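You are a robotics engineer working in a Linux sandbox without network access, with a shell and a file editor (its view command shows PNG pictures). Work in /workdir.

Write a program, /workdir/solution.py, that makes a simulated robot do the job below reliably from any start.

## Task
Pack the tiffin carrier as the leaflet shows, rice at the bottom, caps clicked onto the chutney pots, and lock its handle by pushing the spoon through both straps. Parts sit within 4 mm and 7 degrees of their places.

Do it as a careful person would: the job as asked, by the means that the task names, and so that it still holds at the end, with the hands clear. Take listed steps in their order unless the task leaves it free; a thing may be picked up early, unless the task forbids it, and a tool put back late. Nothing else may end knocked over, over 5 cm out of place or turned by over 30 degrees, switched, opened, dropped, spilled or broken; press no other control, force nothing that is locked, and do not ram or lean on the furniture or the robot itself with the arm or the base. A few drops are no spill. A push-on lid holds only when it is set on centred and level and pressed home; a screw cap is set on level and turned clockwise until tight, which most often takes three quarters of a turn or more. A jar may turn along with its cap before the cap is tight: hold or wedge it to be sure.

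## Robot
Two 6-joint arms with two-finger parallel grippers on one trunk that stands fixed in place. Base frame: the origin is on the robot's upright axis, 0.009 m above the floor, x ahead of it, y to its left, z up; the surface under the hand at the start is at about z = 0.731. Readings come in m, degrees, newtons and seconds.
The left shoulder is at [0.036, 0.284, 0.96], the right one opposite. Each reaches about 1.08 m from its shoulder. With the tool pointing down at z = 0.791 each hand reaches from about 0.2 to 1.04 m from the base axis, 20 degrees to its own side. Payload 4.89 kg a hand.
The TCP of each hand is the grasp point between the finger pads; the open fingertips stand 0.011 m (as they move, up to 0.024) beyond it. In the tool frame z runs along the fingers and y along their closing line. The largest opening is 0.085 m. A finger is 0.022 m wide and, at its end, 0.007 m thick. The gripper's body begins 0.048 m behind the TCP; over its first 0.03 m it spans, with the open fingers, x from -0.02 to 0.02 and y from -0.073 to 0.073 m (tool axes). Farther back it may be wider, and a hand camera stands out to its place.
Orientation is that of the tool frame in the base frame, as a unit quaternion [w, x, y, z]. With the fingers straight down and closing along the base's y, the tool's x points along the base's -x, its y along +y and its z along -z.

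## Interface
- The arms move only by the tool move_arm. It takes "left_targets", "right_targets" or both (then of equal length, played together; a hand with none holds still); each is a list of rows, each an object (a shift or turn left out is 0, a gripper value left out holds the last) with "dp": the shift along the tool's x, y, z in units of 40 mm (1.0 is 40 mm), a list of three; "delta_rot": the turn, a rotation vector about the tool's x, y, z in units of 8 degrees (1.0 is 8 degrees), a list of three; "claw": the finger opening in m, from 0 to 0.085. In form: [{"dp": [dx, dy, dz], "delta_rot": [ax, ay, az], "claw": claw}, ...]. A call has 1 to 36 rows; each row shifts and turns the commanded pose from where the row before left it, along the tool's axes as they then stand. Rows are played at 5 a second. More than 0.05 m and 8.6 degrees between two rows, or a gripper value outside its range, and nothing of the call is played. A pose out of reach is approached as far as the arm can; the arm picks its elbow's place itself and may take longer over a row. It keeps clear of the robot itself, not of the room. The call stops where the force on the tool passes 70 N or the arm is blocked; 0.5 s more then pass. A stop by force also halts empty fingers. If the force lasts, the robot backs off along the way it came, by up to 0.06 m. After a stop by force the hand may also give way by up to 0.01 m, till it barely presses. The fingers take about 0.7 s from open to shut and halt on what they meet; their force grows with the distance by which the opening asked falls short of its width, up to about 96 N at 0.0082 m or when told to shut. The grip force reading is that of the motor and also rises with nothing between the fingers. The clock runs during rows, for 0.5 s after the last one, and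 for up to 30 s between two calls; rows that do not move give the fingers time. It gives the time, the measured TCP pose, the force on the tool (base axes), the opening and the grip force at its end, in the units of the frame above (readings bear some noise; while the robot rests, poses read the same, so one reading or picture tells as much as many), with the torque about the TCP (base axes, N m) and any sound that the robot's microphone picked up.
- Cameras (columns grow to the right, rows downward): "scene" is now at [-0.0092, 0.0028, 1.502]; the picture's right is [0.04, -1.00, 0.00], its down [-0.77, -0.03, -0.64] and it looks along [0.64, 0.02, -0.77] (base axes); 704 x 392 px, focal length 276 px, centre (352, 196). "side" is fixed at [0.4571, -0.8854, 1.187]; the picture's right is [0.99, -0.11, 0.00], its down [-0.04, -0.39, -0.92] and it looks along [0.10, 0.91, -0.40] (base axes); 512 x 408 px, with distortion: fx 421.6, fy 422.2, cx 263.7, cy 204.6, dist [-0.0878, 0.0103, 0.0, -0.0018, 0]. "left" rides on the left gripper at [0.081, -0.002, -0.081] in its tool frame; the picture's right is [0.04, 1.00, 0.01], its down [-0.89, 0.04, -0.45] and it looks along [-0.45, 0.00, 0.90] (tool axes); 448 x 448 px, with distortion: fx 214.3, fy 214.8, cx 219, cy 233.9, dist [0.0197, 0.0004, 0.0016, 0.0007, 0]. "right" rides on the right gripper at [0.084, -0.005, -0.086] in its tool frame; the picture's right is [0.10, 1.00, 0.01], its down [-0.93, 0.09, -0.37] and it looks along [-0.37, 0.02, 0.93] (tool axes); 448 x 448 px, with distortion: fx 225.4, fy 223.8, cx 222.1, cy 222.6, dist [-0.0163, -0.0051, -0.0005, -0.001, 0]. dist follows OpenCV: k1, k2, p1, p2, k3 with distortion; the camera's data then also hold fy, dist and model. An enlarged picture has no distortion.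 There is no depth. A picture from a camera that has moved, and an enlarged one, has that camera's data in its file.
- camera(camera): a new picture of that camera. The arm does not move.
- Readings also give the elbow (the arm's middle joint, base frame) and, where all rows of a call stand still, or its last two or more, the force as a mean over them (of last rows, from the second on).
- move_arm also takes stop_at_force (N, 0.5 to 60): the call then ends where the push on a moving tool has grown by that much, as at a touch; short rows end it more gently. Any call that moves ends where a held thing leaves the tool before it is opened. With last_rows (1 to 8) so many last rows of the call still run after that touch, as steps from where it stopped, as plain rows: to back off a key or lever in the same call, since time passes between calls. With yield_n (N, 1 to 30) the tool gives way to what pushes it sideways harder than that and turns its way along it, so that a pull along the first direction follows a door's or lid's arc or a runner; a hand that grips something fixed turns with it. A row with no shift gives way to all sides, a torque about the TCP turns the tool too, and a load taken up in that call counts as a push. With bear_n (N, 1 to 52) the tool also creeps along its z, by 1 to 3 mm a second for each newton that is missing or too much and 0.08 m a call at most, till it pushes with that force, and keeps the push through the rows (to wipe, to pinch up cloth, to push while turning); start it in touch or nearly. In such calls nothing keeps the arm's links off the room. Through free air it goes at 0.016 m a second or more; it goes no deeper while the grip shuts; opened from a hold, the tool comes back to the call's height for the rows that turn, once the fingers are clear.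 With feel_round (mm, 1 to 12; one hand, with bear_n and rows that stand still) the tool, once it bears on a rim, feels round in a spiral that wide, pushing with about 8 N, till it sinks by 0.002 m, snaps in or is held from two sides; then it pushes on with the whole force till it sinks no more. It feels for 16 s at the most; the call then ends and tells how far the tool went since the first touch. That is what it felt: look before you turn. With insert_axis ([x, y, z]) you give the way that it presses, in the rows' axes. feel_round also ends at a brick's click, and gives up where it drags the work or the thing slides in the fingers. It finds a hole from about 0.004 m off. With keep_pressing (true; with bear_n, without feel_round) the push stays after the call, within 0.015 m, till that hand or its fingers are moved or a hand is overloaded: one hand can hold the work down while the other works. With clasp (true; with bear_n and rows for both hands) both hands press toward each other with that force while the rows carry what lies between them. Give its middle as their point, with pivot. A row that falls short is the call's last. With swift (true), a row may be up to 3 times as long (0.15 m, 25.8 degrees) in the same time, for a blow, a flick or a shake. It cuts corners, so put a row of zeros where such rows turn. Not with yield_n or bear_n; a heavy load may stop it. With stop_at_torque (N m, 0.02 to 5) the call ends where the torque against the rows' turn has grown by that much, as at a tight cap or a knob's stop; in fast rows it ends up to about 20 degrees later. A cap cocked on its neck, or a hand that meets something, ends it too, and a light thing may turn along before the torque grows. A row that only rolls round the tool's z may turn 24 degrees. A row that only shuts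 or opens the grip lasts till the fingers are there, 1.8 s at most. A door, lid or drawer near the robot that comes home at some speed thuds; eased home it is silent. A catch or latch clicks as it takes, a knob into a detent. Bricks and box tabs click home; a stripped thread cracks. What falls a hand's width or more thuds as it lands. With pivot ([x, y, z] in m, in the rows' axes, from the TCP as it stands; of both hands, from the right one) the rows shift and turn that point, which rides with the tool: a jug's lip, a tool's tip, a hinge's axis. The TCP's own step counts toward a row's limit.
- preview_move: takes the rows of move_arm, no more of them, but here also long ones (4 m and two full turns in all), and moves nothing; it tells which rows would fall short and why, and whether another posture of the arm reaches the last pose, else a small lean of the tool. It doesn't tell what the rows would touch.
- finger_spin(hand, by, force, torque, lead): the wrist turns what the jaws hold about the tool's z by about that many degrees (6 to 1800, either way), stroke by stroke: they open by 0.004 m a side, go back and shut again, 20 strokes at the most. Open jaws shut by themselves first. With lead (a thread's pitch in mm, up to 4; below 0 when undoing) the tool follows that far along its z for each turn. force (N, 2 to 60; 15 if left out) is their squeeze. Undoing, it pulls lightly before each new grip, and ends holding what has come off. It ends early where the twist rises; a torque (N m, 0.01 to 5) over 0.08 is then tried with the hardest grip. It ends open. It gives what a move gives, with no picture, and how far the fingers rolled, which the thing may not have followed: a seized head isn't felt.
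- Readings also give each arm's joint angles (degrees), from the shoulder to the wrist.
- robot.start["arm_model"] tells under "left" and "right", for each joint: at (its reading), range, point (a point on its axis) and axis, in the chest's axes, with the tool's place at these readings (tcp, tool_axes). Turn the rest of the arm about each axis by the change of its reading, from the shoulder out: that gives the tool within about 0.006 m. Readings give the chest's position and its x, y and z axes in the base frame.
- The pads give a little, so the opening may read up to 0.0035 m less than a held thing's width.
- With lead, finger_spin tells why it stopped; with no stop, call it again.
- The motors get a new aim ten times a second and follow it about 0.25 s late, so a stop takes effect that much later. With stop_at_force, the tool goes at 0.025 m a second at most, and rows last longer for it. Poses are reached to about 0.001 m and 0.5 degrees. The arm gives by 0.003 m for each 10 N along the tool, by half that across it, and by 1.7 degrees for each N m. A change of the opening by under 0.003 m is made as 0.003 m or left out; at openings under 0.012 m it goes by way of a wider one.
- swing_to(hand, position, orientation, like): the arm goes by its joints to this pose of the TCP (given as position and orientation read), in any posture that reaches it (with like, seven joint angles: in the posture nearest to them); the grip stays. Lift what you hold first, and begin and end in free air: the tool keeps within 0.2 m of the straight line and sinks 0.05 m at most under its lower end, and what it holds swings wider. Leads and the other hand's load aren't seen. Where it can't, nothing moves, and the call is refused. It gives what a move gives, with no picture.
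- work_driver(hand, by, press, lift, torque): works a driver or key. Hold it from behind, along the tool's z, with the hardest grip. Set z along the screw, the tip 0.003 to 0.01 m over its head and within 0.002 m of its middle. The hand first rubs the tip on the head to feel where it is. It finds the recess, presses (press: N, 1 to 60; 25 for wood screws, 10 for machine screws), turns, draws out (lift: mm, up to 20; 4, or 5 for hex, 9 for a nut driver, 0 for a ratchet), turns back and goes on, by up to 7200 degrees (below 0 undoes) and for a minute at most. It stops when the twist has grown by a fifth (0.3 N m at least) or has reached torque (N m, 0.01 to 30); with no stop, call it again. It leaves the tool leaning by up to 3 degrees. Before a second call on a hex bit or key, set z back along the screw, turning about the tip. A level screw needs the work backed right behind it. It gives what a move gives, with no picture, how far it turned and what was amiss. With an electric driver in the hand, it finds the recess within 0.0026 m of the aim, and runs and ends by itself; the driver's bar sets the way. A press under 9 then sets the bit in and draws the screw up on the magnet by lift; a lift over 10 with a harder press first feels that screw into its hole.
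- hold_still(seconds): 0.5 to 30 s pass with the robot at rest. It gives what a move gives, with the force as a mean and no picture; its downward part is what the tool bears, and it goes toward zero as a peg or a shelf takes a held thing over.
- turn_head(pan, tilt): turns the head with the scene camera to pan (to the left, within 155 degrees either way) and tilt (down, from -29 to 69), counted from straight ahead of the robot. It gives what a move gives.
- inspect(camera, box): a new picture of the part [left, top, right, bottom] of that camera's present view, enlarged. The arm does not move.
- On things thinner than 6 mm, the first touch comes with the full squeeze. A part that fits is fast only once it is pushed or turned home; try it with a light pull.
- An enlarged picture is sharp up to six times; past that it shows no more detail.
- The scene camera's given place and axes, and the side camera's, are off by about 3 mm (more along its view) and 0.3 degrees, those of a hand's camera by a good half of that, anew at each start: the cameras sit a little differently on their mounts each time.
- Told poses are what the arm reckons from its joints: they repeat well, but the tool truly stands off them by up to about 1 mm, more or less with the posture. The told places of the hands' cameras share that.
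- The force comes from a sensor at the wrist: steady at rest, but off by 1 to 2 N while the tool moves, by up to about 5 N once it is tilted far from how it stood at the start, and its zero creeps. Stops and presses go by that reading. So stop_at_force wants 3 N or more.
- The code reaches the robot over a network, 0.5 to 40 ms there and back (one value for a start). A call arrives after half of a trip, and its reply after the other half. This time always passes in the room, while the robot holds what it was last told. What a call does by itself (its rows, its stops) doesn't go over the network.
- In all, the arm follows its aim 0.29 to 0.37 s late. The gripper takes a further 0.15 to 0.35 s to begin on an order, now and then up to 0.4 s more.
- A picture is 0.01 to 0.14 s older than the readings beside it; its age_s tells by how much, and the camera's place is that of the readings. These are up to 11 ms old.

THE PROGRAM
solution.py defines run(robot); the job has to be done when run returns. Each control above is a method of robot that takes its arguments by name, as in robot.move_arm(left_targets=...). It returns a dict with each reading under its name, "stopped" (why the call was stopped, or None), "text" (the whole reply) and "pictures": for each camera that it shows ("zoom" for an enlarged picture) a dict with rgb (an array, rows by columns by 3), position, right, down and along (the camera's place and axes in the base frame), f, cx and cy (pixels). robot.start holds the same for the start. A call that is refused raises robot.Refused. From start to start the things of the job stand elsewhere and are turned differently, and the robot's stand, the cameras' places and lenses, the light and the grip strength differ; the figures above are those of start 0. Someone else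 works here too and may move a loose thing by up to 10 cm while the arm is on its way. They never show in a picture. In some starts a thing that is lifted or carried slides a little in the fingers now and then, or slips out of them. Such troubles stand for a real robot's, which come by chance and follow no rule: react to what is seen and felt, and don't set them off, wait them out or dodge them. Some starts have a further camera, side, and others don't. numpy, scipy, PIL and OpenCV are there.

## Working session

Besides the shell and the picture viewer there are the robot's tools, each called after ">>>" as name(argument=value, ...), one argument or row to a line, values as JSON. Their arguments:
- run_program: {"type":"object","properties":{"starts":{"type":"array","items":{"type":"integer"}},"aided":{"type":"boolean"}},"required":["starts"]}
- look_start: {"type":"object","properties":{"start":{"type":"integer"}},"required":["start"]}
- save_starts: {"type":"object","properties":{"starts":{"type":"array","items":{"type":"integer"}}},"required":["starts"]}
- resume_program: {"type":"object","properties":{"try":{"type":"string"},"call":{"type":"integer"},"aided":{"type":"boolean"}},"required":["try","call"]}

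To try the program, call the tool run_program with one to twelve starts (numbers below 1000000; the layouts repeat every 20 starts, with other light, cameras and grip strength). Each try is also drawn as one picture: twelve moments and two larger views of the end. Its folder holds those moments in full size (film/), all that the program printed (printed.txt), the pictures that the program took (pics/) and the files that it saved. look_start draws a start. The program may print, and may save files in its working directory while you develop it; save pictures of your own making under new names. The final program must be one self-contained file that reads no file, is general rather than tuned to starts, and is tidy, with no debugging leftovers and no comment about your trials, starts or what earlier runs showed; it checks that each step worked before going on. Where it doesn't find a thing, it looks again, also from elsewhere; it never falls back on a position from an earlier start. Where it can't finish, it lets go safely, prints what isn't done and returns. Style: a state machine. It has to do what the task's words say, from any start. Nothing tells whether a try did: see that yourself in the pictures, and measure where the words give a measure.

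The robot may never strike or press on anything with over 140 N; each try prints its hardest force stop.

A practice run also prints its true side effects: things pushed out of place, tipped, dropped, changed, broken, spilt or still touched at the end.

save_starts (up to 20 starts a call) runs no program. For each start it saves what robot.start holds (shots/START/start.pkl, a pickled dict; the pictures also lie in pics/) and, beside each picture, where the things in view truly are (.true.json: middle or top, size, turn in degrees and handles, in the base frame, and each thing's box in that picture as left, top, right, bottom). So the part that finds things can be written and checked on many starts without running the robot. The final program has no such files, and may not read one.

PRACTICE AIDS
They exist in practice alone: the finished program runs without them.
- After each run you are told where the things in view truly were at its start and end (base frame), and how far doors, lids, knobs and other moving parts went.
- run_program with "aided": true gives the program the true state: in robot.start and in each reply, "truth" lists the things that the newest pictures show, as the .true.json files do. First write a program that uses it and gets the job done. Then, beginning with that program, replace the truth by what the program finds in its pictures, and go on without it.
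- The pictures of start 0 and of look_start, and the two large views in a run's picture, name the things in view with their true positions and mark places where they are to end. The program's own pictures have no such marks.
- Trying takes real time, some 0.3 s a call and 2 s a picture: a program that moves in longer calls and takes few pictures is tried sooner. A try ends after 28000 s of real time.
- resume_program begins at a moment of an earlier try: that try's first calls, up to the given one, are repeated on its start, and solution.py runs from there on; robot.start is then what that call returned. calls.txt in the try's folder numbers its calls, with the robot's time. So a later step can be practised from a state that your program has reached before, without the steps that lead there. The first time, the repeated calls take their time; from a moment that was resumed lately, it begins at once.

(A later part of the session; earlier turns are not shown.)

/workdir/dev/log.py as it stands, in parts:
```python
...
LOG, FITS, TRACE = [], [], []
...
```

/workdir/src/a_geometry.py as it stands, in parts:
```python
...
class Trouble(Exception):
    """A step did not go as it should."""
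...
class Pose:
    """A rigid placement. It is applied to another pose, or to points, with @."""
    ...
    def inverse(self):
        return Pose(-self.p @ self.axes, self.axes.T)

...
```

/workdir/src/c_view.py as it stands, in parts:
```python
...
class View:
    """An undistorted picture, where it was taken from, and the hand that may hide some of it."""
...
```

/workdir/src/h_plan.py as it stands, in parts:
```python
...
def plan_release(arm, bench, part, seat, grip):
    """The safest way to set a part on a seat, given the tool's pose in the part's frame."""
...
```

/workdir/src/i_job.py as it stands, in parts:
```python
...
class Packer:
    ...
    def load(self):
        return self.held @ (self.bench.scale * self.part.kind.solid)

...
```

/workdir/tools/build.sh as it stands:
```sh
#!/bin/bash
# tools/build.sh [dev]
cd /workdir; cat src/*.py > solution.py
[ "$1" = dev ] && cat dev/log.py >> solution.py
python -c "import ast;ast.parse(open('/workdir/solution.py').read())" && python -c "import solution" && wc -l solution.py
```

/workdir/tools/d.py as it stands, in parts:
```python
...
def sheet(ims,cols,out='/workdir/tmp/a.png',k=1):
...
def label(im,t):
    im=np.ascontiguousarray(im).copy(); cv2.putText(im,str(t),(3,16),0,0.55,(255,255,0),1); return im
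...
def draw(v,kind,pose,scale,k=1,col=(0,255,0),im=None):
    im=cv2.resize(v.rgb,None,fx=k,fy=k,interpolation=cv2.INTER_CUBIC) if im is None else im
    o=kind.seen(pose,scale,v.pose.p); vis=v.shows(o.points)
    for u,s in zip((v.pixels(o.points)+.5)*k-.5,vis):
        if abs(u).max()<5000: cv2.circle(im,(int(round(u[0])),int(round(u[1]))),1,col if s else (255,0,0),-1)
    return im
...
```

```bash
cd /workdir && cat src/h_plan.py dev/log.py
```

```text
# ---------------------------------------------------------------------------------------------------- planning

@dataclass
class Hold:
    """How the parts of a kind are gripped and set down."""
    points: list            # the places between the pads, the best first; the fingers close along their y
    width: float
    squeeze: float          # how much less than the width the fingers are told
    bite: float             # how far the fingertips pass the point
    below: float            # how far below the point a corner of a fingertip may reach
    pitches: tuple          # the leans of the hand that will do, the best first
    sink: float = 1.5       # how far the hand is sent past the seat; soft food is let go above it
    play: float = 10.0      # how far the fingers open to let go
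    leans: tuple = (0,)     # the leans with which the part may be let go

    @property
    def soft(self):
        return self.sink < 0

    def grips(self, scale):
        """Each (cost, tool pose in the part's frame)."""
        for (rank, point), pitch in product(enumerate(self.points), self.pitches):
            lean = np.radians(abs(pitch))
            bite = min(self.bite * scale, (self.below * scale - 11 * np.sin(lean)) / np.cos(lean))
            point = Pose(scale * point.p, point.axes)
            yield (0.04 * (rank // 2) + 0.004 * abs(pitch - self.pitches[0]),
                   point @ down(0, pitch) @ shift(z=bite - finger_reach(self.width * scale)))


RIM_POINTS = [turn(z=yaw) @ shift(0, y, TIN_HEIGHT) for yaw in (0, 25, -25) for y in (62.8, -62.8)]
HOLDS = {
    RICE_TIN: Hold(RIM_POINTS, 3.5, 10, 12, 12, (0,), 2.0),
    QUARTERED_TIN: Hold(RIM_POINTS, 3.5, 10, 17, 17, (0,), 2.0),
    GREEN_TIN: Hold(RIM_POINTS, 3.5, 10, 17, 17, (0,), 2.0),
    IDLI: Hold([shift(z=11.5)], 45.9, 2.2, 4.5, 10, (0, 12, -12, 24, -24), -1.5, 3.0, (0, 12, -12)),
    POT: Hold([shift(z=21)], 43, 2.2, 8, 9.5, (0, 8, -8, 16, -16), 1.5, 3.5),
    CAP: Hold([shift(z=8.5)], 48.8, 2.5, 6, 6, (0, 8, -8, 16, -16), 0.5, 3.5),
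    LADDU: Hold([shift(z=15.5)], 31.5, 1.0, 7, 13, (0, 10, -10, 20, -20, 30, -30), -1.5, 3.0, (0, 10, -10)),
    LID: Hold([shift(z=16)], 47.3, 4.5, 4, 4, (0, 8, -8)),
    HANDLE: Hold([shift(10, 0, 48)], 16.8, 9, 9, 20, (45, 55, 35)),
    SPOON: Hold([shift(78, 0, 3)], 28.6, 29, 2, 9, (40, 30), 0.0),
}


@dataclass
class Step:
    """A line of the leaflet: a part, the earlier step whose part carries it, and its seat on that part."""
    name: str
    kind: Kind
    base: str
    seat: Pose


STEPS = [
    Step("rice tin", RICE_TIN, "frame", shift(z=FRAME_FLOOR)),
    Step("quartered tin", QUARTERED_TIN, "rice tin", shift(z=TIN_PITCH)),
    *(Step(f"idli {n}", IDLI, "quartered tin", turn(z=135 + 90 * n) @ shift(36.5, 0, TIN_FLOOR)) for n in (1, 2, 3, 4)),
    Step("green tin", GREEN_TIN, "quartered tin", shift(z=TIN_PITCH)),
    *(Step(f"pot {n}", POT, "green tin", shift(0, y, TIN_FLOOR)) for n, y in ((1, -31.5), (2, 31.5))),
    *(Step(f"cap {n}", CAP, f"pot {n}", shift(z=20.6)) for n in (1, 2)),
    *(Step(f"laddu {n}", LADDU, "green tin", shift(x, 0, TIN_FLOOR)) for n, x in ((1, 38.7), (2, -38.7))),
    Step("lid", LID, "green tin", shift(z=TIN_HEIGHT - 4.5)),
    Step("handle", HANDLE, "frame", shift(z=150)),
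    Step("spoon", SPOON, "handle", shift(-17, 0, 4.2) @ turn(z=180)),
]


LIFT, OPEN_TO_TAKE = 45 * UP, 10.0


@dataclass
class Visit:
    """A way for the hand to a goal: freely down to the hover, by feel from there on."""
    cost: float
    goal: Pose
    way: np.ndarray         # from the goal to the hover
    rest: Pose = None       # where the part then is

    @property
    def hover(self):
        return self.goal.moved(self.way)


def cheapest(choices):
    return min((choice for choice in choices if choice and choice.cost < np.inf), key=attrgetter("cost"), default=None)


def aloft(arm, bench, tool, load=None):
    """The pose raised until hand and load are at the safe height, and leant to the shoulder if the reach is short."""
    load = np.zeros((1, 3)) if load is None else load
    low = min(lowest_point(tool, 10), (tool @ load)[:, 2].min())
    axis = unit(np.cross(UP, arm.shoulder - tool.p))
    for lean in range(0, 16, 3):
        dip = np.linalg.norm(load, axis=1).max() * np.sin(np.radians(lean))
        pose = Pose(tool.p, turn(*lean * axis).axes @ tool.axes).raised(max(bench.safe_height + dip - low, 0))
        if arm.reaches(pose):
            break
    return pose


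def risk(obstacles, tools, opening):
    """A cost that grows as the hand comes near things, and is infinite where it would touch one."""
    gaps = np.min([clearances(obstacles, tool, opening) for tool in tools], axis=0)
    return np.inf if gaps.min(initial=20) < 1 else np.exp(-gaps / 4).sum()


def safest(arm, bench, part, visits, opening, load=None):
    """The visit that costs least once its risk and the wrist's turn are counted in, if any can be made."""
    obstacles, twist = bench.obstacles(visits[0].goal.p, part), arm.posture(arm.goal)[1]
    visits = [replace(visit, cost=visit.cost + 0.0004 * abs(arm.posture(visit.goal)[1] - twist)) for visit in visits
              if arm.reaches(visit.goal, visit.hover) and lowest_point(visit.goal, opening) > bench.table - 1]
    bounds = [visit.cost + risk(obstacles, [visit.goal], opening) for visit in visits]
    best = None
    for index in np.argsort(bounds):
        if bounds[index] >= (best.cost - 0.01 if best else np.inf):
            break
        visit = visits[index]
        top = aloft(arm, bench, visit.hover, load)
        if arm.reaches(top):
            path = arm.steps(top, visit.hover, 150) + arm.steps(visit.hover, visit.goal, 90)
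            best = cheapest([best, replace(visit, cost=visit.cost + risk(obstacles, path, opening))])
    return best


def ways_in(bench, kind, seat, goal):
    """The ways from a goal to its hover that suit a kind of part."""
    if not bench.in_carrier(seat.p):
        return [LIFT]
    if kind is SPOON:
        return [seat.axes[:, 0] * 160 * bench.scale]
    if not kind.small:
        return [UP * (bench.board.p[2] + STRAP_TOP * bench.scale + 8 - seat.p[2])]
    height = (30 if kind is CAP else 50) * bench.scale
    return [UP * height] + [unit(UP - goal.axes[:, 2]) * height] * (kind is IDLI)


def plan_release(arm, bench, part, seat, grip):
    """The safest way to set a part on a seat, given the tool's pose in the part's frame."""
    kind, hold, scale = part.kind, HOLDS[part.kind], bench.scale
    pivot, visits = Pose(UP * kind.level * scale, grip.axes), []
    for lean in hold.leans:
        leant = pivot @ turn(y=lean) @ pivot.inverse()
        height = -hold.sink
        if hold.soft:
            filling = (DIVIDER_TOP if kind is IDLI else LINER_TOP) - TIN_FLOOR if bench.in_carrier(seat.p) else 0
            height = max(height + 0.15 * abs(lean), filling * scale + 2.2 - lowest_point(leant @ grip, hold.width * scale))
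        for yaw in range(0, 360, kind.period or 15):
            rest = seat.raised(height) @ turn(z=yaw) @ leant
            visits += [Visit(0.006 * abs(lean), rest @ grip, way, rest) for way in ways_in(bench, kind, seat, rest @ grip)]
    return safest(arm, bench, part, visits, hold.width * scale + hold.play, grip.inverse() @ (scale * kind.solid))


def plan_take(arm, bench, part, seat):
    """The safest way to take a part so that it can then be set on a seat."""
    kind, hold, scale = part.kind, HOLDS[part.kind], bench.scale
    best = None
    for cost, grip in hold.grips(scale):
        if best and cost >= best.cost:
            continue
        visits = [Visit(cost, part.pose @ turn(z=yaw) @ grip, LIFT) for yaw in range(0, 360, kind.period or 15)]
        take = safest(arm, bench, part, visits, hold.width * scale + OPEN_TO_TAKE, grip.inverse() @ (scale * kind.solid))
        release = take and take is cheapest([best, take]) and plan_release(arm, bench, part, seat, grip)
        if release:
            best = cheapest([best, replace(take, cost=take.cost + release.cost)])
    return best


PRESS_OPENING = 12.0


def plan_press(arm, bench, cap):
    """The safest way to bring the fingertips, or their lower edge if the hand leans, onto the middle of a cap."""
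    top = cap.pose.levelled().raised(11 * bench.scale)
    visits = [Visit(0.02 * abs(pitch), top @ down(yaw, pitch) @ shift(11 * np.sign(pitch), 0, -finger_reach(PRESS_OPENING)),
                    20 * UP) for yaw, pitch in product(range(0, 360, 15), (0, 10, -10))]
    return safest(arm, bench, cap, visits, PRESS_OPENING)


def vantages(arm, bench, point, directions, distance=300, yaw=None):
    """Poses from which an arm's camera sees a point, leaning the directions towards the arm as far as need be."""
    inward = unit((arm.parking.p - point) * (1, 1, 0))
    leaflets = [bench.solid(part) for part in bench.parts if part.kind is LEAFLET]
    yaw = sum(arm.posture(arm.goal)[:2]) if yaw is None else yaw

    def free(pose):
        return (arm.reaches(pose) and lowest_point(pose, 10) > bench.safe_height
                and clearances(leaflets, pose, WIDE_OPEN).min(initial=20) >= 20)

    for lean in np.arange(0, 1.5, 0.15):
        poses = [next(filter(free, (arm.viewpoint(point, direction + lean * inward, distance + further, yaw + change)
                                    for further in (0, 40, 90) for change in sorted(range(-165, 181, 15), key=abs))), None)
                 for direction in np.array(directions)]
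        if all(poses):
            return poses
    raise Trouble(f"the {arm.name} camera can't get a view of that place")


# ---- development wrapper (never part of the final file)
import pickle, time, traceback, sys
LOG, FITS, TRACE = [], [], []
np.set_printoptions(precision=1, suppress=True, linewidth=200)
TRUTH = {}
NAMES = {"rice tin": "rice", "quartered tin": "quartered", "green tin": "green", "pot": "chutney", "straps": "frame", "tin": " tin"}


def say(*a):
    TRACE.append("%4d " % (len(LOG) - 1) + " ".join(str(x) for x in a))


def slim(reply):
    out = dict(reply)
    out["pictures"] = {k: dict(p, rgb=cv2.imencode(".jpg", p["rgb"][..., ::-1], [1, 97, cv2.IMWRITE_JPEG_SAMPLING_FACTOR, cv2.IMWRITE_JPEG_SAMPLING_FACTOR_444])[1]) for k, p in reply.get("pictures", {}).items()}
    return out


class Tap:
    def __init__(self, robot):
        self._robot, self.start, self.Refused = robot, robot.start, robot.Refused
        LOG.append(("start", {}, slim(robot.start)))

    def __getattr__(self, name):
        def call(**kw):
            try:
                reply = getattr(self._robot, name)(**kw)
            except self.Refused as e:
                LOG.append((name, kw, {"refused": str(e)})); say("REFUSED", e)
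                raise
            LOG.append((name, kw, slim(reply)))
            if reply.get("pictures"): TRUTH["now"] = reply.get("truth") or []
            if name == "move_arm":
                h = "left" if "left_targets" in kw else "right"; rows = kw[h + "_targets"]
                extra = [l[:110] for l in reply["text"].split("\n") if "heard" in l or "reach" in l]
                if reply["stopped"] or extra or "dp" not in rows[0] or "stop_at_force" in kw and len(rows) < 36:
                    say("   ", h[0], {k: v for k, v in kw.items() if "targets" not in k} or "", "claw %.1f" % (1000 * rows[0]["claw"]) if "claw" in rows[0] else "", 1000 * np.array(reply[h + "_position"]), "F", reply[h + "_force"], "w %.1f g %.1f" % (1000 * reply[h + "_gripper_width"], reply[h + "_grip_force"]),
                        ("TOUCH" if "as much as was asked" in reply["stopped"] else reply["stopped"][:200]) if reply["stopped"] else "", extra or "")
            return reply
        return call


def versus(kind, pose, scale):
    ts = [t for t in TRUTH.get("now", []) if NAMES.get(kind.name, kind.name) in t["name"] and t["size"][0] < .26]
    if not ts: return ""
    t = min(ts, key=lambda t: np.linalg.norm(1000 * np.array(t["centre"]) - pose @ (0, 0, 500 * t["size"][2])))
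    d = pose @ (0, 0, 500 * t["size"][2]) - 1000 * np.array(t["centre"])
    return "| err %s yaw %s tilt* %s" % (d, "%.1f" % wrap(pose.yaw - t["yaw"], 180) if kind.period else "-", t["tilt"])


_vi = View.__init__
def _view_init(self, picture, correction, tool=None, opening=None):
    _vi(self, picture, correction, tool, opening)
    self.info = (len(LOG) - 1, (correction.p, correction.axes), tool and (tool.p, tool.axes), opening)
View.__init__ = _view_init


def _spy(f):
    def g(kind, views, guess, scale, *a, **k):
        r = f(kind, views, guess, scale, *a, **k)
        who = sys._getframe(1).f_code.co_name
        if hasattr(Packer, who):
            FITS.append(dict(who=who, kind=kind.name, views=[v.info for v in views], guess=(guess.p, guess.axes), pose=(r.pose.p, r.pose.axes), scale=r.scale, quality=r.quality, truth=TRUTH.get("now")))
            say("  #%d" % (len(FITS) - 1), who, kind.name, "q %.2f" % r.quality, r.pose.p, "d", r.pose.p - guess.p, "yaw %.1f tilt %.1f" % (r.pose.yaw, r.pose.tilt), "s %.4f" % r.scale if r.scale != scale else "", versus(kind, r.pose, scale))
        return r
    return g
fit, measure = _spy(fit), _spy(measure)


def _state(name):
    f = getattr(Packer, name)
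    def g(self):
        t = time.process_time()
        if name != "choose": say(name.upper(), self.step and self.step.name, self.arm.name if name in ("take", "look") else "")
        try:
            return f(self)
        except Trouble as e:
            say("!! TROUBLE", e); raise
        finally:
            if name in ("plan", "aim") and self.visit:
                g_ = self.visit.goal
                say("    cost %.2f" % self.visit.cost, g_.p, "yaw %.0f pitch %.1f roll %.1f" % ((g_ @ turn(y=180)).yaw, np.degrees(np.arcsin(g_.axes[2, 0])), np.degrees(np.arcsin(g_.axes[2, 1]))), "way", self.visit.way, "cpu %.1f" % (time.process_time() - t))
            if name in ("survey", "search") and self.bench: say("    parts", len(self.bench.loose()))
    setattr(Packer, name, g)
for _s in State: _state(_s.name.lower())

_run = run


def run(robot):
    t0 = time.time()
    try:
        _run(Tap(robot))
    except Exception:
        say(traceback.format_exc()); print(traceback.format_exc()[-600:])
    finally:
        pickle.dump((LOG, FITS), open("log.pkl", "wb"))
        open("trace.txt", "w").write("\n".join(TRACE) + "\n")
        print("real %.0f s, cpu %.0f s, calls %d" % (time.time() - t0, time.process_time(), len(LOG)))
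```

```bash
cd /workdir && cat src/i_job.py
```

```text
# ----------------------------------------------------------------------------------------------------- the job

class State(Enum):
    SURVEY = auto()
    CALIBRATE = auto()
    CHOOSE = auto()
    SEARCH = auto()
    LOOK = auto()
    PLAN = auto()
    TAKE = auto()
    AIM = auto()
    PLACE = auto()
    PRESS = auto()
    CHECK = auto()
    RECOVER = auto()
    FINISH = auto()


SURFACE_GUESS = 740.0
TROUBLES_A_STEP = 8
CALIBRATION_VIEWS = [((0, 0, 1), 270, 0), ((-0.5, 0, 1), 290, 0), ((0, -0.5, 1), 300, -90), ((0.35, 0, 1), 290, -45),
                     ((0, 0.5, 1), 300, 0), ((-0.2, 0, 1), 280, 90), ((0, 0, 1), 430, 45)]


class Packer:
    """The state machine. Each state is the method of its name, which returns the next state or raises Trouble."""

    def __init__(self, robot):
        self.robot = robot
        self.head = Camera(robot, "scene")
        self.arms = [Arm(robot, "left"), Arm(robot, "right")]
        self.bench = None
        self.packed = {}        # the parts in place, by the name of their step
        self.troubles = 0       # in the present step
        self.part = None        # the part at work,
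        self.seat = None        # where it is going,
        self.visit = None       # how the hand gets to it or to its seat,
        self.held = None        # and its pose in the tool frame while it is gripped
        self.way_out = []       # the poses that lead the hand back to the safe height

    def run(self):
        state = State.SURVEY
        while state:
            try:
                state = getattr(self, state.name.lower())()
            except (Trouble, self.robot.Refused) as trouble:
                print(f"{self.step.name if self.step else 'end'}: {trouble}")
                self.troubles += 1
                state = state is not State.FINISH and (State.RECOVER if self.troubles < TROUBLES_A_STEP else State.FINISH)
        undone = [step.name for step in STEPS if step.name not in self.packed]
        print("Not done: " + ", ".join(undone) if undone else "The tiffin carrier is packed and locked.")

    # ---- states

    def survey(self):
        """Finds the frame, the leaflet and the loose parts roughly, from afar."""
        for arm in self.arms:
            arm.move(arm.parking)
        for eye, y in product([self.head] + self.arms, (0, 250, -250)):
            sights = [(eye.view(middle, 180), middle, (170, 200)) for middle in lattice((520, 800), y, SURFACE_GUESS)]
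            frame = best_of(find for sight, scale in product(sights, span(0.9, 1.16, 0.02))
                            for find in recognise(FRAME, *sight, scale))
            if frame:
                break
        else:
            raise Trouble("the frame is nowhere to be seen")
        self.bench = bench = Bench(frame.pose, frame.scale)
        behind = bench.board @ (0, -170, 0)
        leaflet = best_of(recognise(LEAFLET, self.head.view(behind, 230), behind, (100, 170), 1.0))
        bench.parts.append(Part(LEAFLET, leaflet.pose if leaflet else Pose(behind), loose=False))
        self.move_in()
        bench.notice(self.head_sights())
        return State.CALIBRATE

    def calibrate(self):
        """Learns how each hand's camera sits, and the size of the parts, from views round a tin."""
        bench, scales, frame_views = self.bench, [], []
        for arm in self.arms:
            self.use(arm)
            tins = [part for part in bench.loose() if part.kind in TINS]
            if not tins:
                raise Trouble("no tin is to be seen")
            tin = min(tins, key=lambda part: apart(part.pose.p, arm.shoulder))
            views = [self.views(self.middle(tin), 95, [direction], distance, yaw)[0]
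                     for direction, distance, yaw in CALIBRATION_VIEWS]
            found = fit(ANY_TIN, views, triangulate(ANY_TIN, views, tin.pose, bench.scale, 30), bench.scale,
                        (8, 8, 8, 0, 0, 0, 0.03, 2, 2, 2, 0.2, 0.2, 0.2), (6, 4, 3, 2, 1, 0.6, 0.6))
            if found.quality < 0.5:
                raise Trouble(f"the views of the {arm.name} camera don't agree")
            arm.camera.correction = arm.camera.correction @ found.correction
            scales.append(found.scale)
            bench.anchor(Pose((*bench.board.p[:2], found.pose.p[2]), bench.board.axes), np.mean(scales))
            frame_views += self.stereo(bench.board.p + 60 * UP, 130)
        found = measure(FRAME, frame_views, bench.board, bench.scale, 30)
        if found.quality < 0.4:
            raise Trouble("the frame isn't where it seemed to be")
        bench.anchor(found.pose, bench.scale)
        self.move_in()
        self.packed["frame"] = bench.frame
        return State.CHOOSE

    def choose(self):
        if not self.step:
            return State.FINISH
        parts = self.bench.loose(self.step.kind)
        if not parts:
            return State.SEARCH
        self.part = min(parts, key=lambda part: (not self.bench.in_carrier(part.pose.p), part.tries))
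        self.part.tries += 1
        return State.LOOK

    def search(self):
        """Looks for a missing part with the head's camera, then with the hands' cameras all over the bench."""
        bench = self.bench
        self.travel(self.arm.parking)
        bench.notice(self.head_sights())
        for x, y in product((400, 150, -150, -400), (-150, 30, 210)):
            if bench.loose(self.step.kind):
                break
            self.use(self.arms[x < 0])
            middle = bench.board @ (x, y, 0)
            bench.notice([(self.views(middle, 200, [UP], 400)[0], middle, (140, 170))])
        if not bench.loose(self.step.kind):
            raise Trouble("it is nowhere to be seen")
        return State.CHOOSE

    def look(self):
        """Measures the part and its neighbours."""
        bench, part = self.bench, self.part
        self.use(self.arms[bool(bench.aside(part.pose.p) < 0) or part.kind is SPOON])
        views = self.stereo(self.middle(part), part.kind.radius / 2 + 100)
        bench.notice([(view, np.r_[part.pose.p[:2], bench.board.p[2]], (120, 120)) for view in views])
        for other in bench.loose():
            if apart(other.pose.p, part.pose.p) < other.kind.radius / 2 + part.kind.radius / 2 + 85:
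                found = measure(other.kind, views, other.pose, bench.scale)
                if found.quality > 0.45 and bench.vacant(found.pose.p, other):
                    other.pose = found.pose
                elif other is part:
                    bench.parts.remove(part)
        if part not in bench.parts:
            raise Trouble("it isn't where it was last seen")
        return State.PLAN

    def plan(self):
        """Chooses hand and grip. A part that no grip gets to its seat goes to a free spot first."""
        bench, part = self.bench, self.part
        arms = [arm for arm in self.arms if arm.side * bench.aside(part.pose.p) > -200]
        for self.seat in (self.true_seat(), bench.free_spot(part)):
            visits = [plan_take(arm, bench, part, self.seat) for arm in arms]
            for arm, visit in zip(arms, visits):
                if visit and arm is not self.arm:
                    visit.cost += 0.15
            self.visit = cheapest(visits)
            if self.visit:
                self.use(next(arm for arm, visit in zip(arms, visits) if visit is self.visit))
                return State.TAKE
        raise Trouble("no hand can get at it")

    def take(self):
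        arm, part, scale = self.arm, self.part, self.bench.scale
        grip = part.pose.inverse() @ self.visit.goal
        self.approach(self.visit, grip.inverse() @ (scale * part.kind.solid), HOLDS[part.kind].width * scale + OPEN_TO_TAKE)
        view = arm.view(self.middle(part), part.kind.radius * scale + 15)
        found = fit(part.kind, [view], part.pose, scale, (1, 1, 1, 0, 0, 0.5 * bool(part.kind.period)))
        if found.quality < 0.4:
            raise Trouble("it has moved")
        part.pose = found.pose
        goal = part.pose @ grip
        arm.settle(goal.moved(0.7 * LIFT))
        if arm.feel(goal, 4, speed=12, near=3) > 3:
            raise Trouble("the fingers met something")
        self.close_on(HOLDS[part.kind])
        self.held = grip.inverse()
        arm.move(self.way_out.pop(0), speed=50)
        self.measure_load()
        self.withdraw()
        return State.AIM

    def aim(self):
        """Measures the seat with the hand turned as it will be there, so that the camera's errors cancel."""
        arm, bench = self.arm, self.bench
        self.plan_release()
        if bench.in_carrier(self.seat.p):
            base = self.packed[self.step.base]
            base = Part(STRAPS, base.pose) if self.part.kind is HANDLE else base
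            tool = Pose(axes=self.visit.goal.axes)
            ahead, views = np.arcsin(tool.axes[2, 0]) / 2 + 0.05, []
            for side in (0.25, -0.25):
                back = tool @ unit(np.array([np.sin(ahead), side, -np.cos(ahead)]))
                pose = tool.moved(self.middle(base) + 200 * back) @ Pose(-arm.camera.mount.p)
                pose = pose.moved(back * (aloft(arm, bench, pose, self.load).p[2] - pose.p[2]) / back[2])
                self.travel(arm.drawn_in(aloft(arm, bench, pose, self.load)), rest=2)
                views.append(arm.view(self.middle(base), 125 if base.kind is FRAME else base.kind.radius * 1.2 + 20))
            self.remeasure(base, views)
            self.seat = self.true_seat()
        self.measure_load()
        self.plan_release()
        return State.PLACE

    def place(self):
        arm, hold = self.arm, HOLDS[self.part.kind]
        self.approach(self.visit, self.load)
        arm.settle(self.visit.hover)
        self.land(self.visit, 5.0 if hold.soft else 4.0)
        self.part.pose = self.seat
        arm.claw(hold.width * self.bench.scale + hold.play)
        self.held = None
        self.withdraw()
        if not self.bench.in_carrier(self.seat.p):
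            raise Trouble("it was set aside for a better grip")
        return State.CHECK

    def check(self):
        """Looks whether the part sits where the leaflet has it."""
        part, scale = self.part, self.bench.scale
        views = self.stereo(self.middle(part), part.kind.radius * scale + 30, spread=0.15)
        found = measure(part.kind, views, self.seat, scale, 12, twist=6)
        if found.quality < 0.3:
            raise Trouble("it isn't to be seen in its place")
        part.pose = found.pose
        error = self.seat.inverse() @ found.pose
        if np.linalg.norm(error.p) > 4 or error.tilt > (7 if part.kind.small else 2):
            raise Trouble("it doesn't sit right")
        return State.PRESS if part.kind is CAP else self.tick_off()

    def press(self):
        """Presses a cap with the fingertips, harder and harder, until it clicks."""
        for arm in sorted(self.arms, key=lambda arm: arm is not self.arm):
            if visit := plan_press(arm, self.bench, self.part):
                break
        else:
            raise Trouble("no hand can press it")
        self.use(arm)
        self.approach(visit, None, PRESS_OPENING)
        arm.feel(visit.goal.raised(-4), 3, speed=7, near=8)
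        for force in (20, 35, 52):
            if not any(arm.clicked for arm in self.arms):
                arm.play([{}] * 10, bear_n=force)
        arm.goal = Pose(arm.pose.p, arm.goal.axes)
        self.withdraw()
        if not any(arm.clicked for arm in self.arms):
            raise Trouble("it didn't click")
        return self.tick_off()

    def recover(self):
        """Brings the hand back to the safe height, and goes on with the part or looks for it anew."""
        self.get_clear()
        if not self.packed:
            return State.SURVEY
        if not self.held:
            return State.CHOOSE
        if self.troubles % 3 == 0:
            self.seat = self.bench.free_spot(self.part)
        return State.AIM

    def finish(self):
        """Sets down what is still held, and takes the hand away."""
        self.get_clear()
        if self.held:
            self.seat = self.bench.free_spot(self.part)
            self.plan_release()
            self.approach(self.visit, self.load)
            self.arm.feel(self.visit.goal, 4, speed=10, near=5)
            self.arm.claw(self.arm.opening + OPEN_TO_TAKE)
            self.held = None
            self.withdraw()
        self.travel(self.arm.parking)

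    # ---- what is being done

    @property
    def step(self):
        return next((step for step in STEPS if step.name not in self.packed), None)

    @property
    def load(self):
        return self.held @ (self.bench.scale * self.part.kind.solid)

    def middle(self, part):
        return part.pose @ (UP * part.kind.level * self.bench.scale)

    def true_seat(self):
        seat = self.step.seat
        return self.packed[self.step.base].pose.levelled() @ Pose(seat.p * self.bench.scale, seat.axes)

    def tick_off(self):
        self.part.loose = False
        self.packed[self.step.name] = self.part
        self.troubles = 0
        for arm in self.arms:
            arm.clicked = False
        return State.CHOOSE

    # ---- seeing

    def head_sights(self):
        middles = self.bench.board @ lattice((370, 0, -370), (-130, 170), 0)
        return [(self.head.view(middle, 180), middle, (170, 210)) for middle in middles]

    def views(self, point, radius, directions, distance=300, yaw=None):
        views = []
        for pose in vantages(self.arm, self.bench, point, directions, distance, yaw):
            self.travel(pose, rest=2)
            views.append(self.arm.view(point, radius))
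        return views

    def stereo(self, point, radius, spread=0.28):
        """Two views from above, past the carrier's sides."""
        outward = self.bench.board.axes[:, 0] if self.bench.in_carrier(point) else point - self.bench.board.p
        across = spread * unit(np.cross(UP, outward))
        return self.views(point, radius, [UP + across, UP - across], 260)

    def remeasure(self, part, views):
        """Brings the pose of a part of the carrier up to date: the stack shifts a little as it grows."""
        scale = self.bench.scale
        guess = part.pose if part.kind is STRAPS else triangulate(part.kind.plain, views, part.pose, scale, 12)
        found = fit(part.kind, views, guess.levelled(), scale, (3, 3, 3, 0, 0, 1.5 * bool(part.kind.period)))
        if found.quality < 0.3:
            raise Trouble(f"the {part.kind.name} isn't to be seen in its place")
        part.pose = found.pose
        frame = self.bench.frame
        if part.kind in TINS:
            found = fit(STRAPS, views, Pose((*part.pose.p[:2], frame.pose.p[2]), part.pose.axes), scale, (2, 1, 1, 0, 0, 1))
        if part.kind in (*TINS, STRAPS) and found.quality > 0.3:
            frame.pose = found.pose

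    def measure_load(self):
        """Makes sure that the part is still in the fingers, and sees how it sits there."""
        arm, kind, scale = self.arm, self.part.kind, self.bench.scale
        if not self.still_holds():
            raise Trouble("it slipped out of the fingers")
        pose = arm.pose @ self.held
        views = [arm.view(pose @ (UP * kind.level * scale), 1.3 * kind.radius * scale + 5)]
        tilt = 0 if HOLDS[kind].soft else 1.5
        found = fit(kind, views, pose, scale, (1, 1, 1, tilt, tilt, 2 * bool(kind.period)), (5, 3, 2, 1, 1, 0.6),
                    Pose(arm.pose @ (0, 0, 18), pose.axes))
        if found.quality > 0.4:
            self.held = arm.pose.inverse() @ found.pose

    # ---- moving

    def move_in(self):
        """Tells the arms where the bench is, and parks them beside the carrier."""
        for arm in self.arms:
            arm.board = self.bench.board
            beside = self.bench.board @ (330 * arm.side, self.bench.board.p[0] - 420, 440)
            arm.parking = down().moved(beside)
            arm.move(arm.parking)

    def use(self, arm):
        if arm is not self.arm:
            self.travel(self.arm.parking)
            self.arm = arm

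    def travel(self, pose, **options):
        self.arm.move(pose, speed=140 if self.held else 200, **options)

    def approach(self, visit, load, opening=None):
        top = aloft(self.arm, self.bench, visit.hover, load)
        self.travel(top, opening=opening)
        self.way_out = [top]
        self.arm.move(visit.hover, speed=100, rest=2)
        self.way_out = [visit.hover, top]

    def withdraw(self):
        while self.way_out:
            self.arm.move(self.way_out[0], speed=50 if len(self.way_out) > 1 else 120)
            self.way_out.pop(0)

    def close_on(self, hold):
        """Closes in two goes, as fast fingers dent. Soft food is squeezed only until it pushes back."""
        width = hold.width * self.bench.scale
        for tighter in (0, 0.4, 0.8, 1.2):
            opening = width - hold.squeeze - tighter
            if width > 12:
                self.arm.claw(max(opening + 3.6, width + 1.3))
            self.arm.claw(opening)
            if self.arm.squeeze > 3 and abs(self.arm.opening - width) < 4 and self.arm.opening > 1.5:
                return
            if not hold.soft:
                break
        self.arm.claw(width + OPEN_TO_TAKE)
        raise Trouble("the fingers didn't get hold of it")

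    def still_holds(self):
        hold = HOLDS[self.part.kind]
        return self.arm.squeeze > 1.2 and self.arm.opening > max(hold.width * self.bench.scale - 4.2, 1.5)

    def land(self, visit, near):
        """Feels the way into the seat. Where the part catches on an edge, tries again a little to the side."""
        back = unit(visit.way)
        across = unit(np.cross(back, (1, 0, 0)))
        goals = [visit.goal.moved(x * across + y * np.cross(back, across))
                 for x, y, _ in np.r_[circle(0, 0, 1), circle(1.3, 0, 4), circle(2.4, 0, 8)]]
        for goal, following in zip(goals, goals[1:] + goals[:1]):
            short = self.arm.feel(goal, 4, speed=7, near=near)
            if short < near:
                return
            self.arm.move(goal.moved((short + 3) * back), following.moved((short + 3) * back), speed=20)
        raise Trouble("it doesn't go into its place")

    def get_clear(self):
        if self.held and not self.still_holds():
            fallen = (self.arm.pose @ self.held).levelled()
            level = self.true_seat() if self.bench.in_carrier(fallen.p) else self.bench.board
            self.part.pose = fallen.raised(level.p[2] - fallen.p[2])
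            self.held = None
            self.arm.claw(HOLDS[self.part.kind].width * self.bench.scale + HOLDS[self.part.kind].play)
        self.withdraw()


def run(robot):
    Packer(robot).run()
```

```bash
cd /workdir && grep -n "def plan_release" src/*.py; cat tools/d.py; ls runs
```

```text
src/h_plan.py:139:def plan_release(arm, bench, part, seat, grip):
import sys,pickle,glob,fnmatch,json,types
import numpy as np,cv2
np.set_printoptions(precision=2,suppress=True,linewidth=200)
for _f in sorted(glob.glob('/workdir/src/*.py')): exec(compile(open(_f).read(),_f,'exec'))
def data(run):
    return pickle.load(open(run+'/data.pkl','rb'))
def mkview(e,corr=Pose()):
    return View(e['pic'],corr,e['tool'] and Pose(*e['tool']),e['opening'])
def sheet(ims,cols,out='/workdir/tmp/a.png',k=1):
    if k!=1: ims=[cv2.resize(i,None,fx=k,fy=k,interpolation=cv2.INTER_AREA) for i in ims]
    rows=[ims[i:i+cols] for i in range(0,len(ims),cols)]
    W=max(sum(i.shape[1] for i in r) for r in rows); Hh=sum(max(i.shape[0] for i in r) for r in rows)
    M=np.zeros((Hh,W,3),np.uint8); y=0
    for r in rows:
        x=0
        for i in r: M[y:y+i.shape[0],x:x+i.shape[1]]=i if i.ndim==3 else i[...,None]; x+=i.shape[1]
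        y+=max(i.shape[0] for i in r)
    cv2.imwrite(out,M[...,::-1])
def label(im,t):
    im=np.ascontiguousarray(im).copy(); cv2.putText(im,str(t),(3,16),0,0.55,(255,255,0),1); return im
def kind_of(name):
    for k,K in (('rice','RICE_TIN'),('quartered','QUARTERED_TIN'),('green','GREEN_TIN'),('frame','FRAME'),('idli','IDLI'),('chutney','POT'),('cap','CAP'),('laddu','LADDU'),('lid','LID'),('handle','HANDLE'),('spoon','SPOON')):
        if k in name: return globals()[K]
def tpose(t): return turn(z=t.get('yaw',0)).moved(1000*np.array(t['centre'])-(0,0,500*t['size'][2]))
def draw(v,kind,pose,scale,k=1,col=(0,255,0),im=None):
    im=cv2.resize(v.rgb,None,fx=k,fy=k,interpolation=cv2.INTER_CUBIC) if im is None else im
    o=kind.seen(pose,scale,v.pose.p); vis=v.shows(o.points)
    for u,s in zip((v.pixels(o.points)+.5)*k-.5,vis):
        if abs(u).max()<5000: cv2.circle(im,(int(round(u[0])),int(round(u[1]))),1,col if s else (255,0,0),-1)
    return im
RUNS=sorted(glob.glob('/workdir/runs/01[67]_*'),key=lambda r:r[-1])
def things_of(D):
    out={}
    for e in D:
        for t in e['truth'] or []:
            if t['size'][0]<.25: out[t['name'],tuple(np.round(t['centre'],2))]=t
    return list(out.values())
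CAL=pickle.load(open('/workdir/tmp/cal.pkl','rb'))
def cview(r,e): return mkview(e,Pose(*CAL[r[-1],e['cam']][:2]) if e['cam']!='scene' else Pose())
CAL0=pickle.load(open('/workdir/tmp/cal0.pkl','rb'))
def old(run):
    return {e['tag']:e for e in pickle.load(open('/workdir/runs/%s_start0/log.pkl'%run,'rb'))}
def oview(e):
    c=CAL0.get(e['cam'],np.zeros(6)); corr=turn(*np.degrees(c[3:6])).moved(1000*c[:3])
    return View(e['pic'],corr,otool(e) if e['cam']==e['hand'] else None,min(85,1000*e['w']))
def otool(e): return Pose(1000*e['p'],e['R'])
002_start0
003_start0
004_start0
005_start0
006_start0
007_start0
008_start0
009_start0
010_start0
011_start0
012_start0
013_start0
014_start0
015_start0
016_start1
016_start3
017_start0
017_start2
017_start4
017_start6
017_start7
017_start9
```

```bash
cd /workdir && python - <<'E'
s=open('src/i_job.py').read()
s=s.replace("self.plan_release()","self.find_way_in()")
s=s.replace('''    def tick_off(self):''','''    def find_way_in(self):
        self.visit = plan_release(self.arm, self.bench, self.part, self.seat, self.held.inverse())
        if not self.visit:
            raise Trouble("the hand can't get it to its place")

    def tick_off(self):''')
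open('src/i_job.py','w').write(s)
E
cat >> tools/d.py <<'E'

def runlog(r):
    r=glob.glob('/workdir/runs/'+r+'*')[0]
    return pickle.load(open(r+'/log.pkl','rb'))
def lview(LOG,info):
    i,corr,tool,opening=info
    p=dict(LOG[i][2]['pictures']['zoom']); p['rgb']=cv2.imdecode(p['rgb'],1)[...,::-1].copy()
    return View(p,Pose(*corr),tool and Pose(*tool),opening)
KINDS={k.name:k for k in list(globals().values()) if isinstance(k,Kind)}
def fviews(L,n):
    f=L[1][n]; return KINDS[f['kind']],[lview(L[0],i) for i in f['views']],Pose(*f['guess']),Pose(*f['pose']),f['scale']
E
cat > tools/f.py <<'E'
# python tools/f.py RUN n n n ...   overlay of fits -> tmp/a.png
import sys; sys.path.insert(0,'/workdir/tools')
from d import *
L=runlog(sys.argv[1]); ims=[]; k=1; cols=3
for a in sys.argv[2:]:
    if a[0]=='k': k=float(a[1:]); continue
    if a[0]=='c': cols=int(a[1:]); continue
    if '_' in a: L=runlog(a); continue
    if a[0]=='p':
        p=list(L[0][int(a[1:])][2]['pictures'].values())[0]; ims.append(label(cv2.resize(cv2.imdecode(p['rgb'],1)[...,::-1],None,fx=k,fy=k,interpolation=cv2.INTER_CUBIC),a)); continue
    kind,vs,g,p,s=fviews(L,int(a))
    for v in vs: ims.append(label(draw(v,kind,p,s,k),'#%s %s q%.2f'%(a,L[1][int(a)]['who'],L[1][int(a)]['quality'])))
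sheet(ims,cols)
E
tools/build.sh dev
```

```text
1550 solution.py
```

>>> run_program(
  starts=[0,1],
  aided=true,
)

```text
start 0: the program ran to its end; ended at 605 s after 343 calls; force stops 0; side effects: none; picture: runs/018_start0/film.png
truly, at the start (base frame, m): lemon rice tin middle [0.543, 0.198, 0.765], turned 90.0 degrees; quartered tiffin tin middle [0.547, -0.185, 0.765], turned 28.0 degrees; green lined tiffin tin middle [0.72, 0.209, 0.765], turned 128.0 degrees; small idli middle [0.508, -0.338, 0.753], turned -135.0 degrees; small idli middle [0.495, 0.426, 0.742], turned -145.0 degrees; small idli middle [0.628, 0.367, 0.753], turned -174.0 degrees; small idli middle [0.798, 0.386, 0.742], turned 47.0 degrees; chutney pot middle [0.68, 0.393, 0.756], turned 78.0 degrees; laddu middle [0.62, 0.148, 0.758], turned 24.0 degrees; chutney pot middle [0.681, -0.281, 0.756], turned -163.0 degrees; laddu middle [0.646, -0.071, 0.758], turned -7.0 degrees; tiffin lid middle [0.711, -0.173, 0.751], turned -32.0 degrees; tiffin carrier handle middle [0.578, 0.012, 0.77], turned -68.0 degrees; long locking spoon middle [0.511, 0.021, 0.755], turned -88.0 degrees; blue pot cap middle [0.616, -0.292, 0.748], turned 21.0 degrees; blue pot cap middle [0.802, -0.325, 0.744], turned -16.0 degrees
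truly, at the end (base frame, m): lemon rice tin middle [0.699, 0.03, 0.769], turned 92.0 degrees; quartered tiffin tin middle [0.698, 0.031, 0.812], turned 92.0 degrees; green lined tiffin tin middle [0.72, 0.209, 0.765], turned 128.0 degrees; small idli middle [0.729, 0.008, 0.804], turned -178.0 degrees; small idli middle [0.551, -0.141, 0.753], turned 67.0 degrees; small idli middle [0.675, 0.002, 0.804], turned -70.0 degrees; small idli middle [0.798, 0.386, 0.742], turned 47.0 degrees; chutney pot middle [0.68, 0.393, 0.756], turned 78.0 degrees; laddu middle [0.62, 0.148, 0.758], turned 24.0 degrees; chutney pot middle [0.681, -0.281, 0.756], turned -163.0 degrees; laddu middle [0.646, -0.071, 0.758], turned -7.0 degrees; tiffin lid middle [0.711, -0.173, 0.751], turned -32.0 degrees; tiffin carrier handle middle [0.579, 0.012, 0.77], turned -68.0 degrees; long locking spoon middle [0.511, 0.021, 0.755], turned -88.0 degrees; blue pot cap middle [0.616, -0.292, 0.748], turned 21.0 degrees; blue pot cap middle [0.802, -0.325, 0.744], turned -16.0 degrees
quartered tin: it has moved
quartered tin: it isn't where it was last seen
idli 1: it doesn't sit right
idli 1: no hand can get at it
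idli 1: no hand can get at it
idli 1: it isn't where it was last seen
idli 1: it doesn't go into its place
idli 1: it doesn't go into its place
idli 1: it was set aside for a better grip
idli 1: it doesn't sit right
Not done: idli 1, idli 2, idli 3, idli 4, green tin, pot 1, pot 2, cap 1, cap 2, laddu 1, laddu 2, lid, handle, spoon
real 604 s, cpu 28 s, calls 344

start 1: the program ran to its end; ended at 404 s after 215 calls; force stops 0; side effects: none; picture: runs/018_start1/film.png
truly, at the start (base frame, m): lemon rice tin middle [0.649, 0.208, 0.783], turned -71.0 degrees; quartered tiffin tin middle [0.457, 0.22, 0.783], turned -168.0 degrees; green lined tiffin tin middle [0.485, -0.179, 0.783], turned 122.0 degrees; small idli middle [0.61, -0.339, 0.77], turned -23.0 degrees; small idli middle [0.507, 0.431, 0.758], turned -25.0 degrees; small idli middle [0.424, 0.428, 0.758], turned 84.0 degrees; small idli middle [0.656, 0.356, 0.77], turned -153.0 degrees; chutney pot middle [0.426, -0.288, 0.773], turned 44.0 degrees; laddu middle [0.459, 0.322, 0.775], turned 148.0 degrees; chutney pot middle [0.406, 0.328, 0.773], turned -51.0 degrees; laddu middle [0.55, -0.11, 0.775], turned 137.0 degrees; tiffin lid middle [0.648, -0.151, 0.768], turned -67.0 degrees; tiffin carrier handle middle [0.503, 0.027, 0.787], turned 101.0 degrees; long locking spoon middle [0.434, 0.004, 0.772], turned -87.0 degrees; blue pot cap middle [0.526, -0.343, 0.764], turned 69.0 degrees; blue pot cap middle [0.761, -0.3, 0.759], turned 166.0 degrees
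truly, at the end (base frame, m): lemon rice tin middle [0.625, 0.017, 0.787], turned -84.0 degrees; quartered tiffin tin middle [0.625, 0.015, 0.832], turned -83.0 degrees; green lined tiffin tin middle [0.485, -0.179, 0.783], turned 122.0 degrees; small idli middle [0.61, -0.339, 0.77], turned -23.0 degrees; small idli middle [0.507, 0.431, 0.758], turned -25.0 degrees; small idli middle [0.654, -0.008, 0.823], turned -39.0 degrees; small idli middle [0.656, 0.356, 0.77], turned -153.0 degrees; chutney pot middle [0.426, -0.288, 0.773], turned 44.0 degrees; laddu middle [0.459, 0.323, 0.775], turned 148.0 degrees; chutney pot middle [0.406, 0.328, 0.773], turned -51.0 degrees; laddu middle [0.549, -0.11, 0.775], turned 138.0 degrees; tiffin lid middle [0.648, -0.151, 0.768], turned -67.0 degrees; tiffin carrier handle middle [0.503, 0.027, 0.787], turned 101.0 degrees; long locking spoon middle [0.434, 0.004, 0.772], turned -87.0 degrees; blue pot cap middle [0.526, -0.343, 0.764], turned 69.0 degrees; blue pot cap middle [0.761, -0.3, 0.759], turned 166.0 degrees
idli 1: it doesn't sit right
idli 1: no hand can get at it
idli 1: no hand can get at it
idli 1: no hand can get at it
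idli 1: no hand can get at it
idli 1: no hand can get at it
idli 1: no hand can get at it
idli 1: no hand can get at it
Not done: idli 1, idli 2, idli 3, idli 4, green tin, pot 1, pot 2, cap 1, cap 2, laddu 1, laddu 2, lid, handle, spoon
real 380 s, cpu 27 s, calls 216
```

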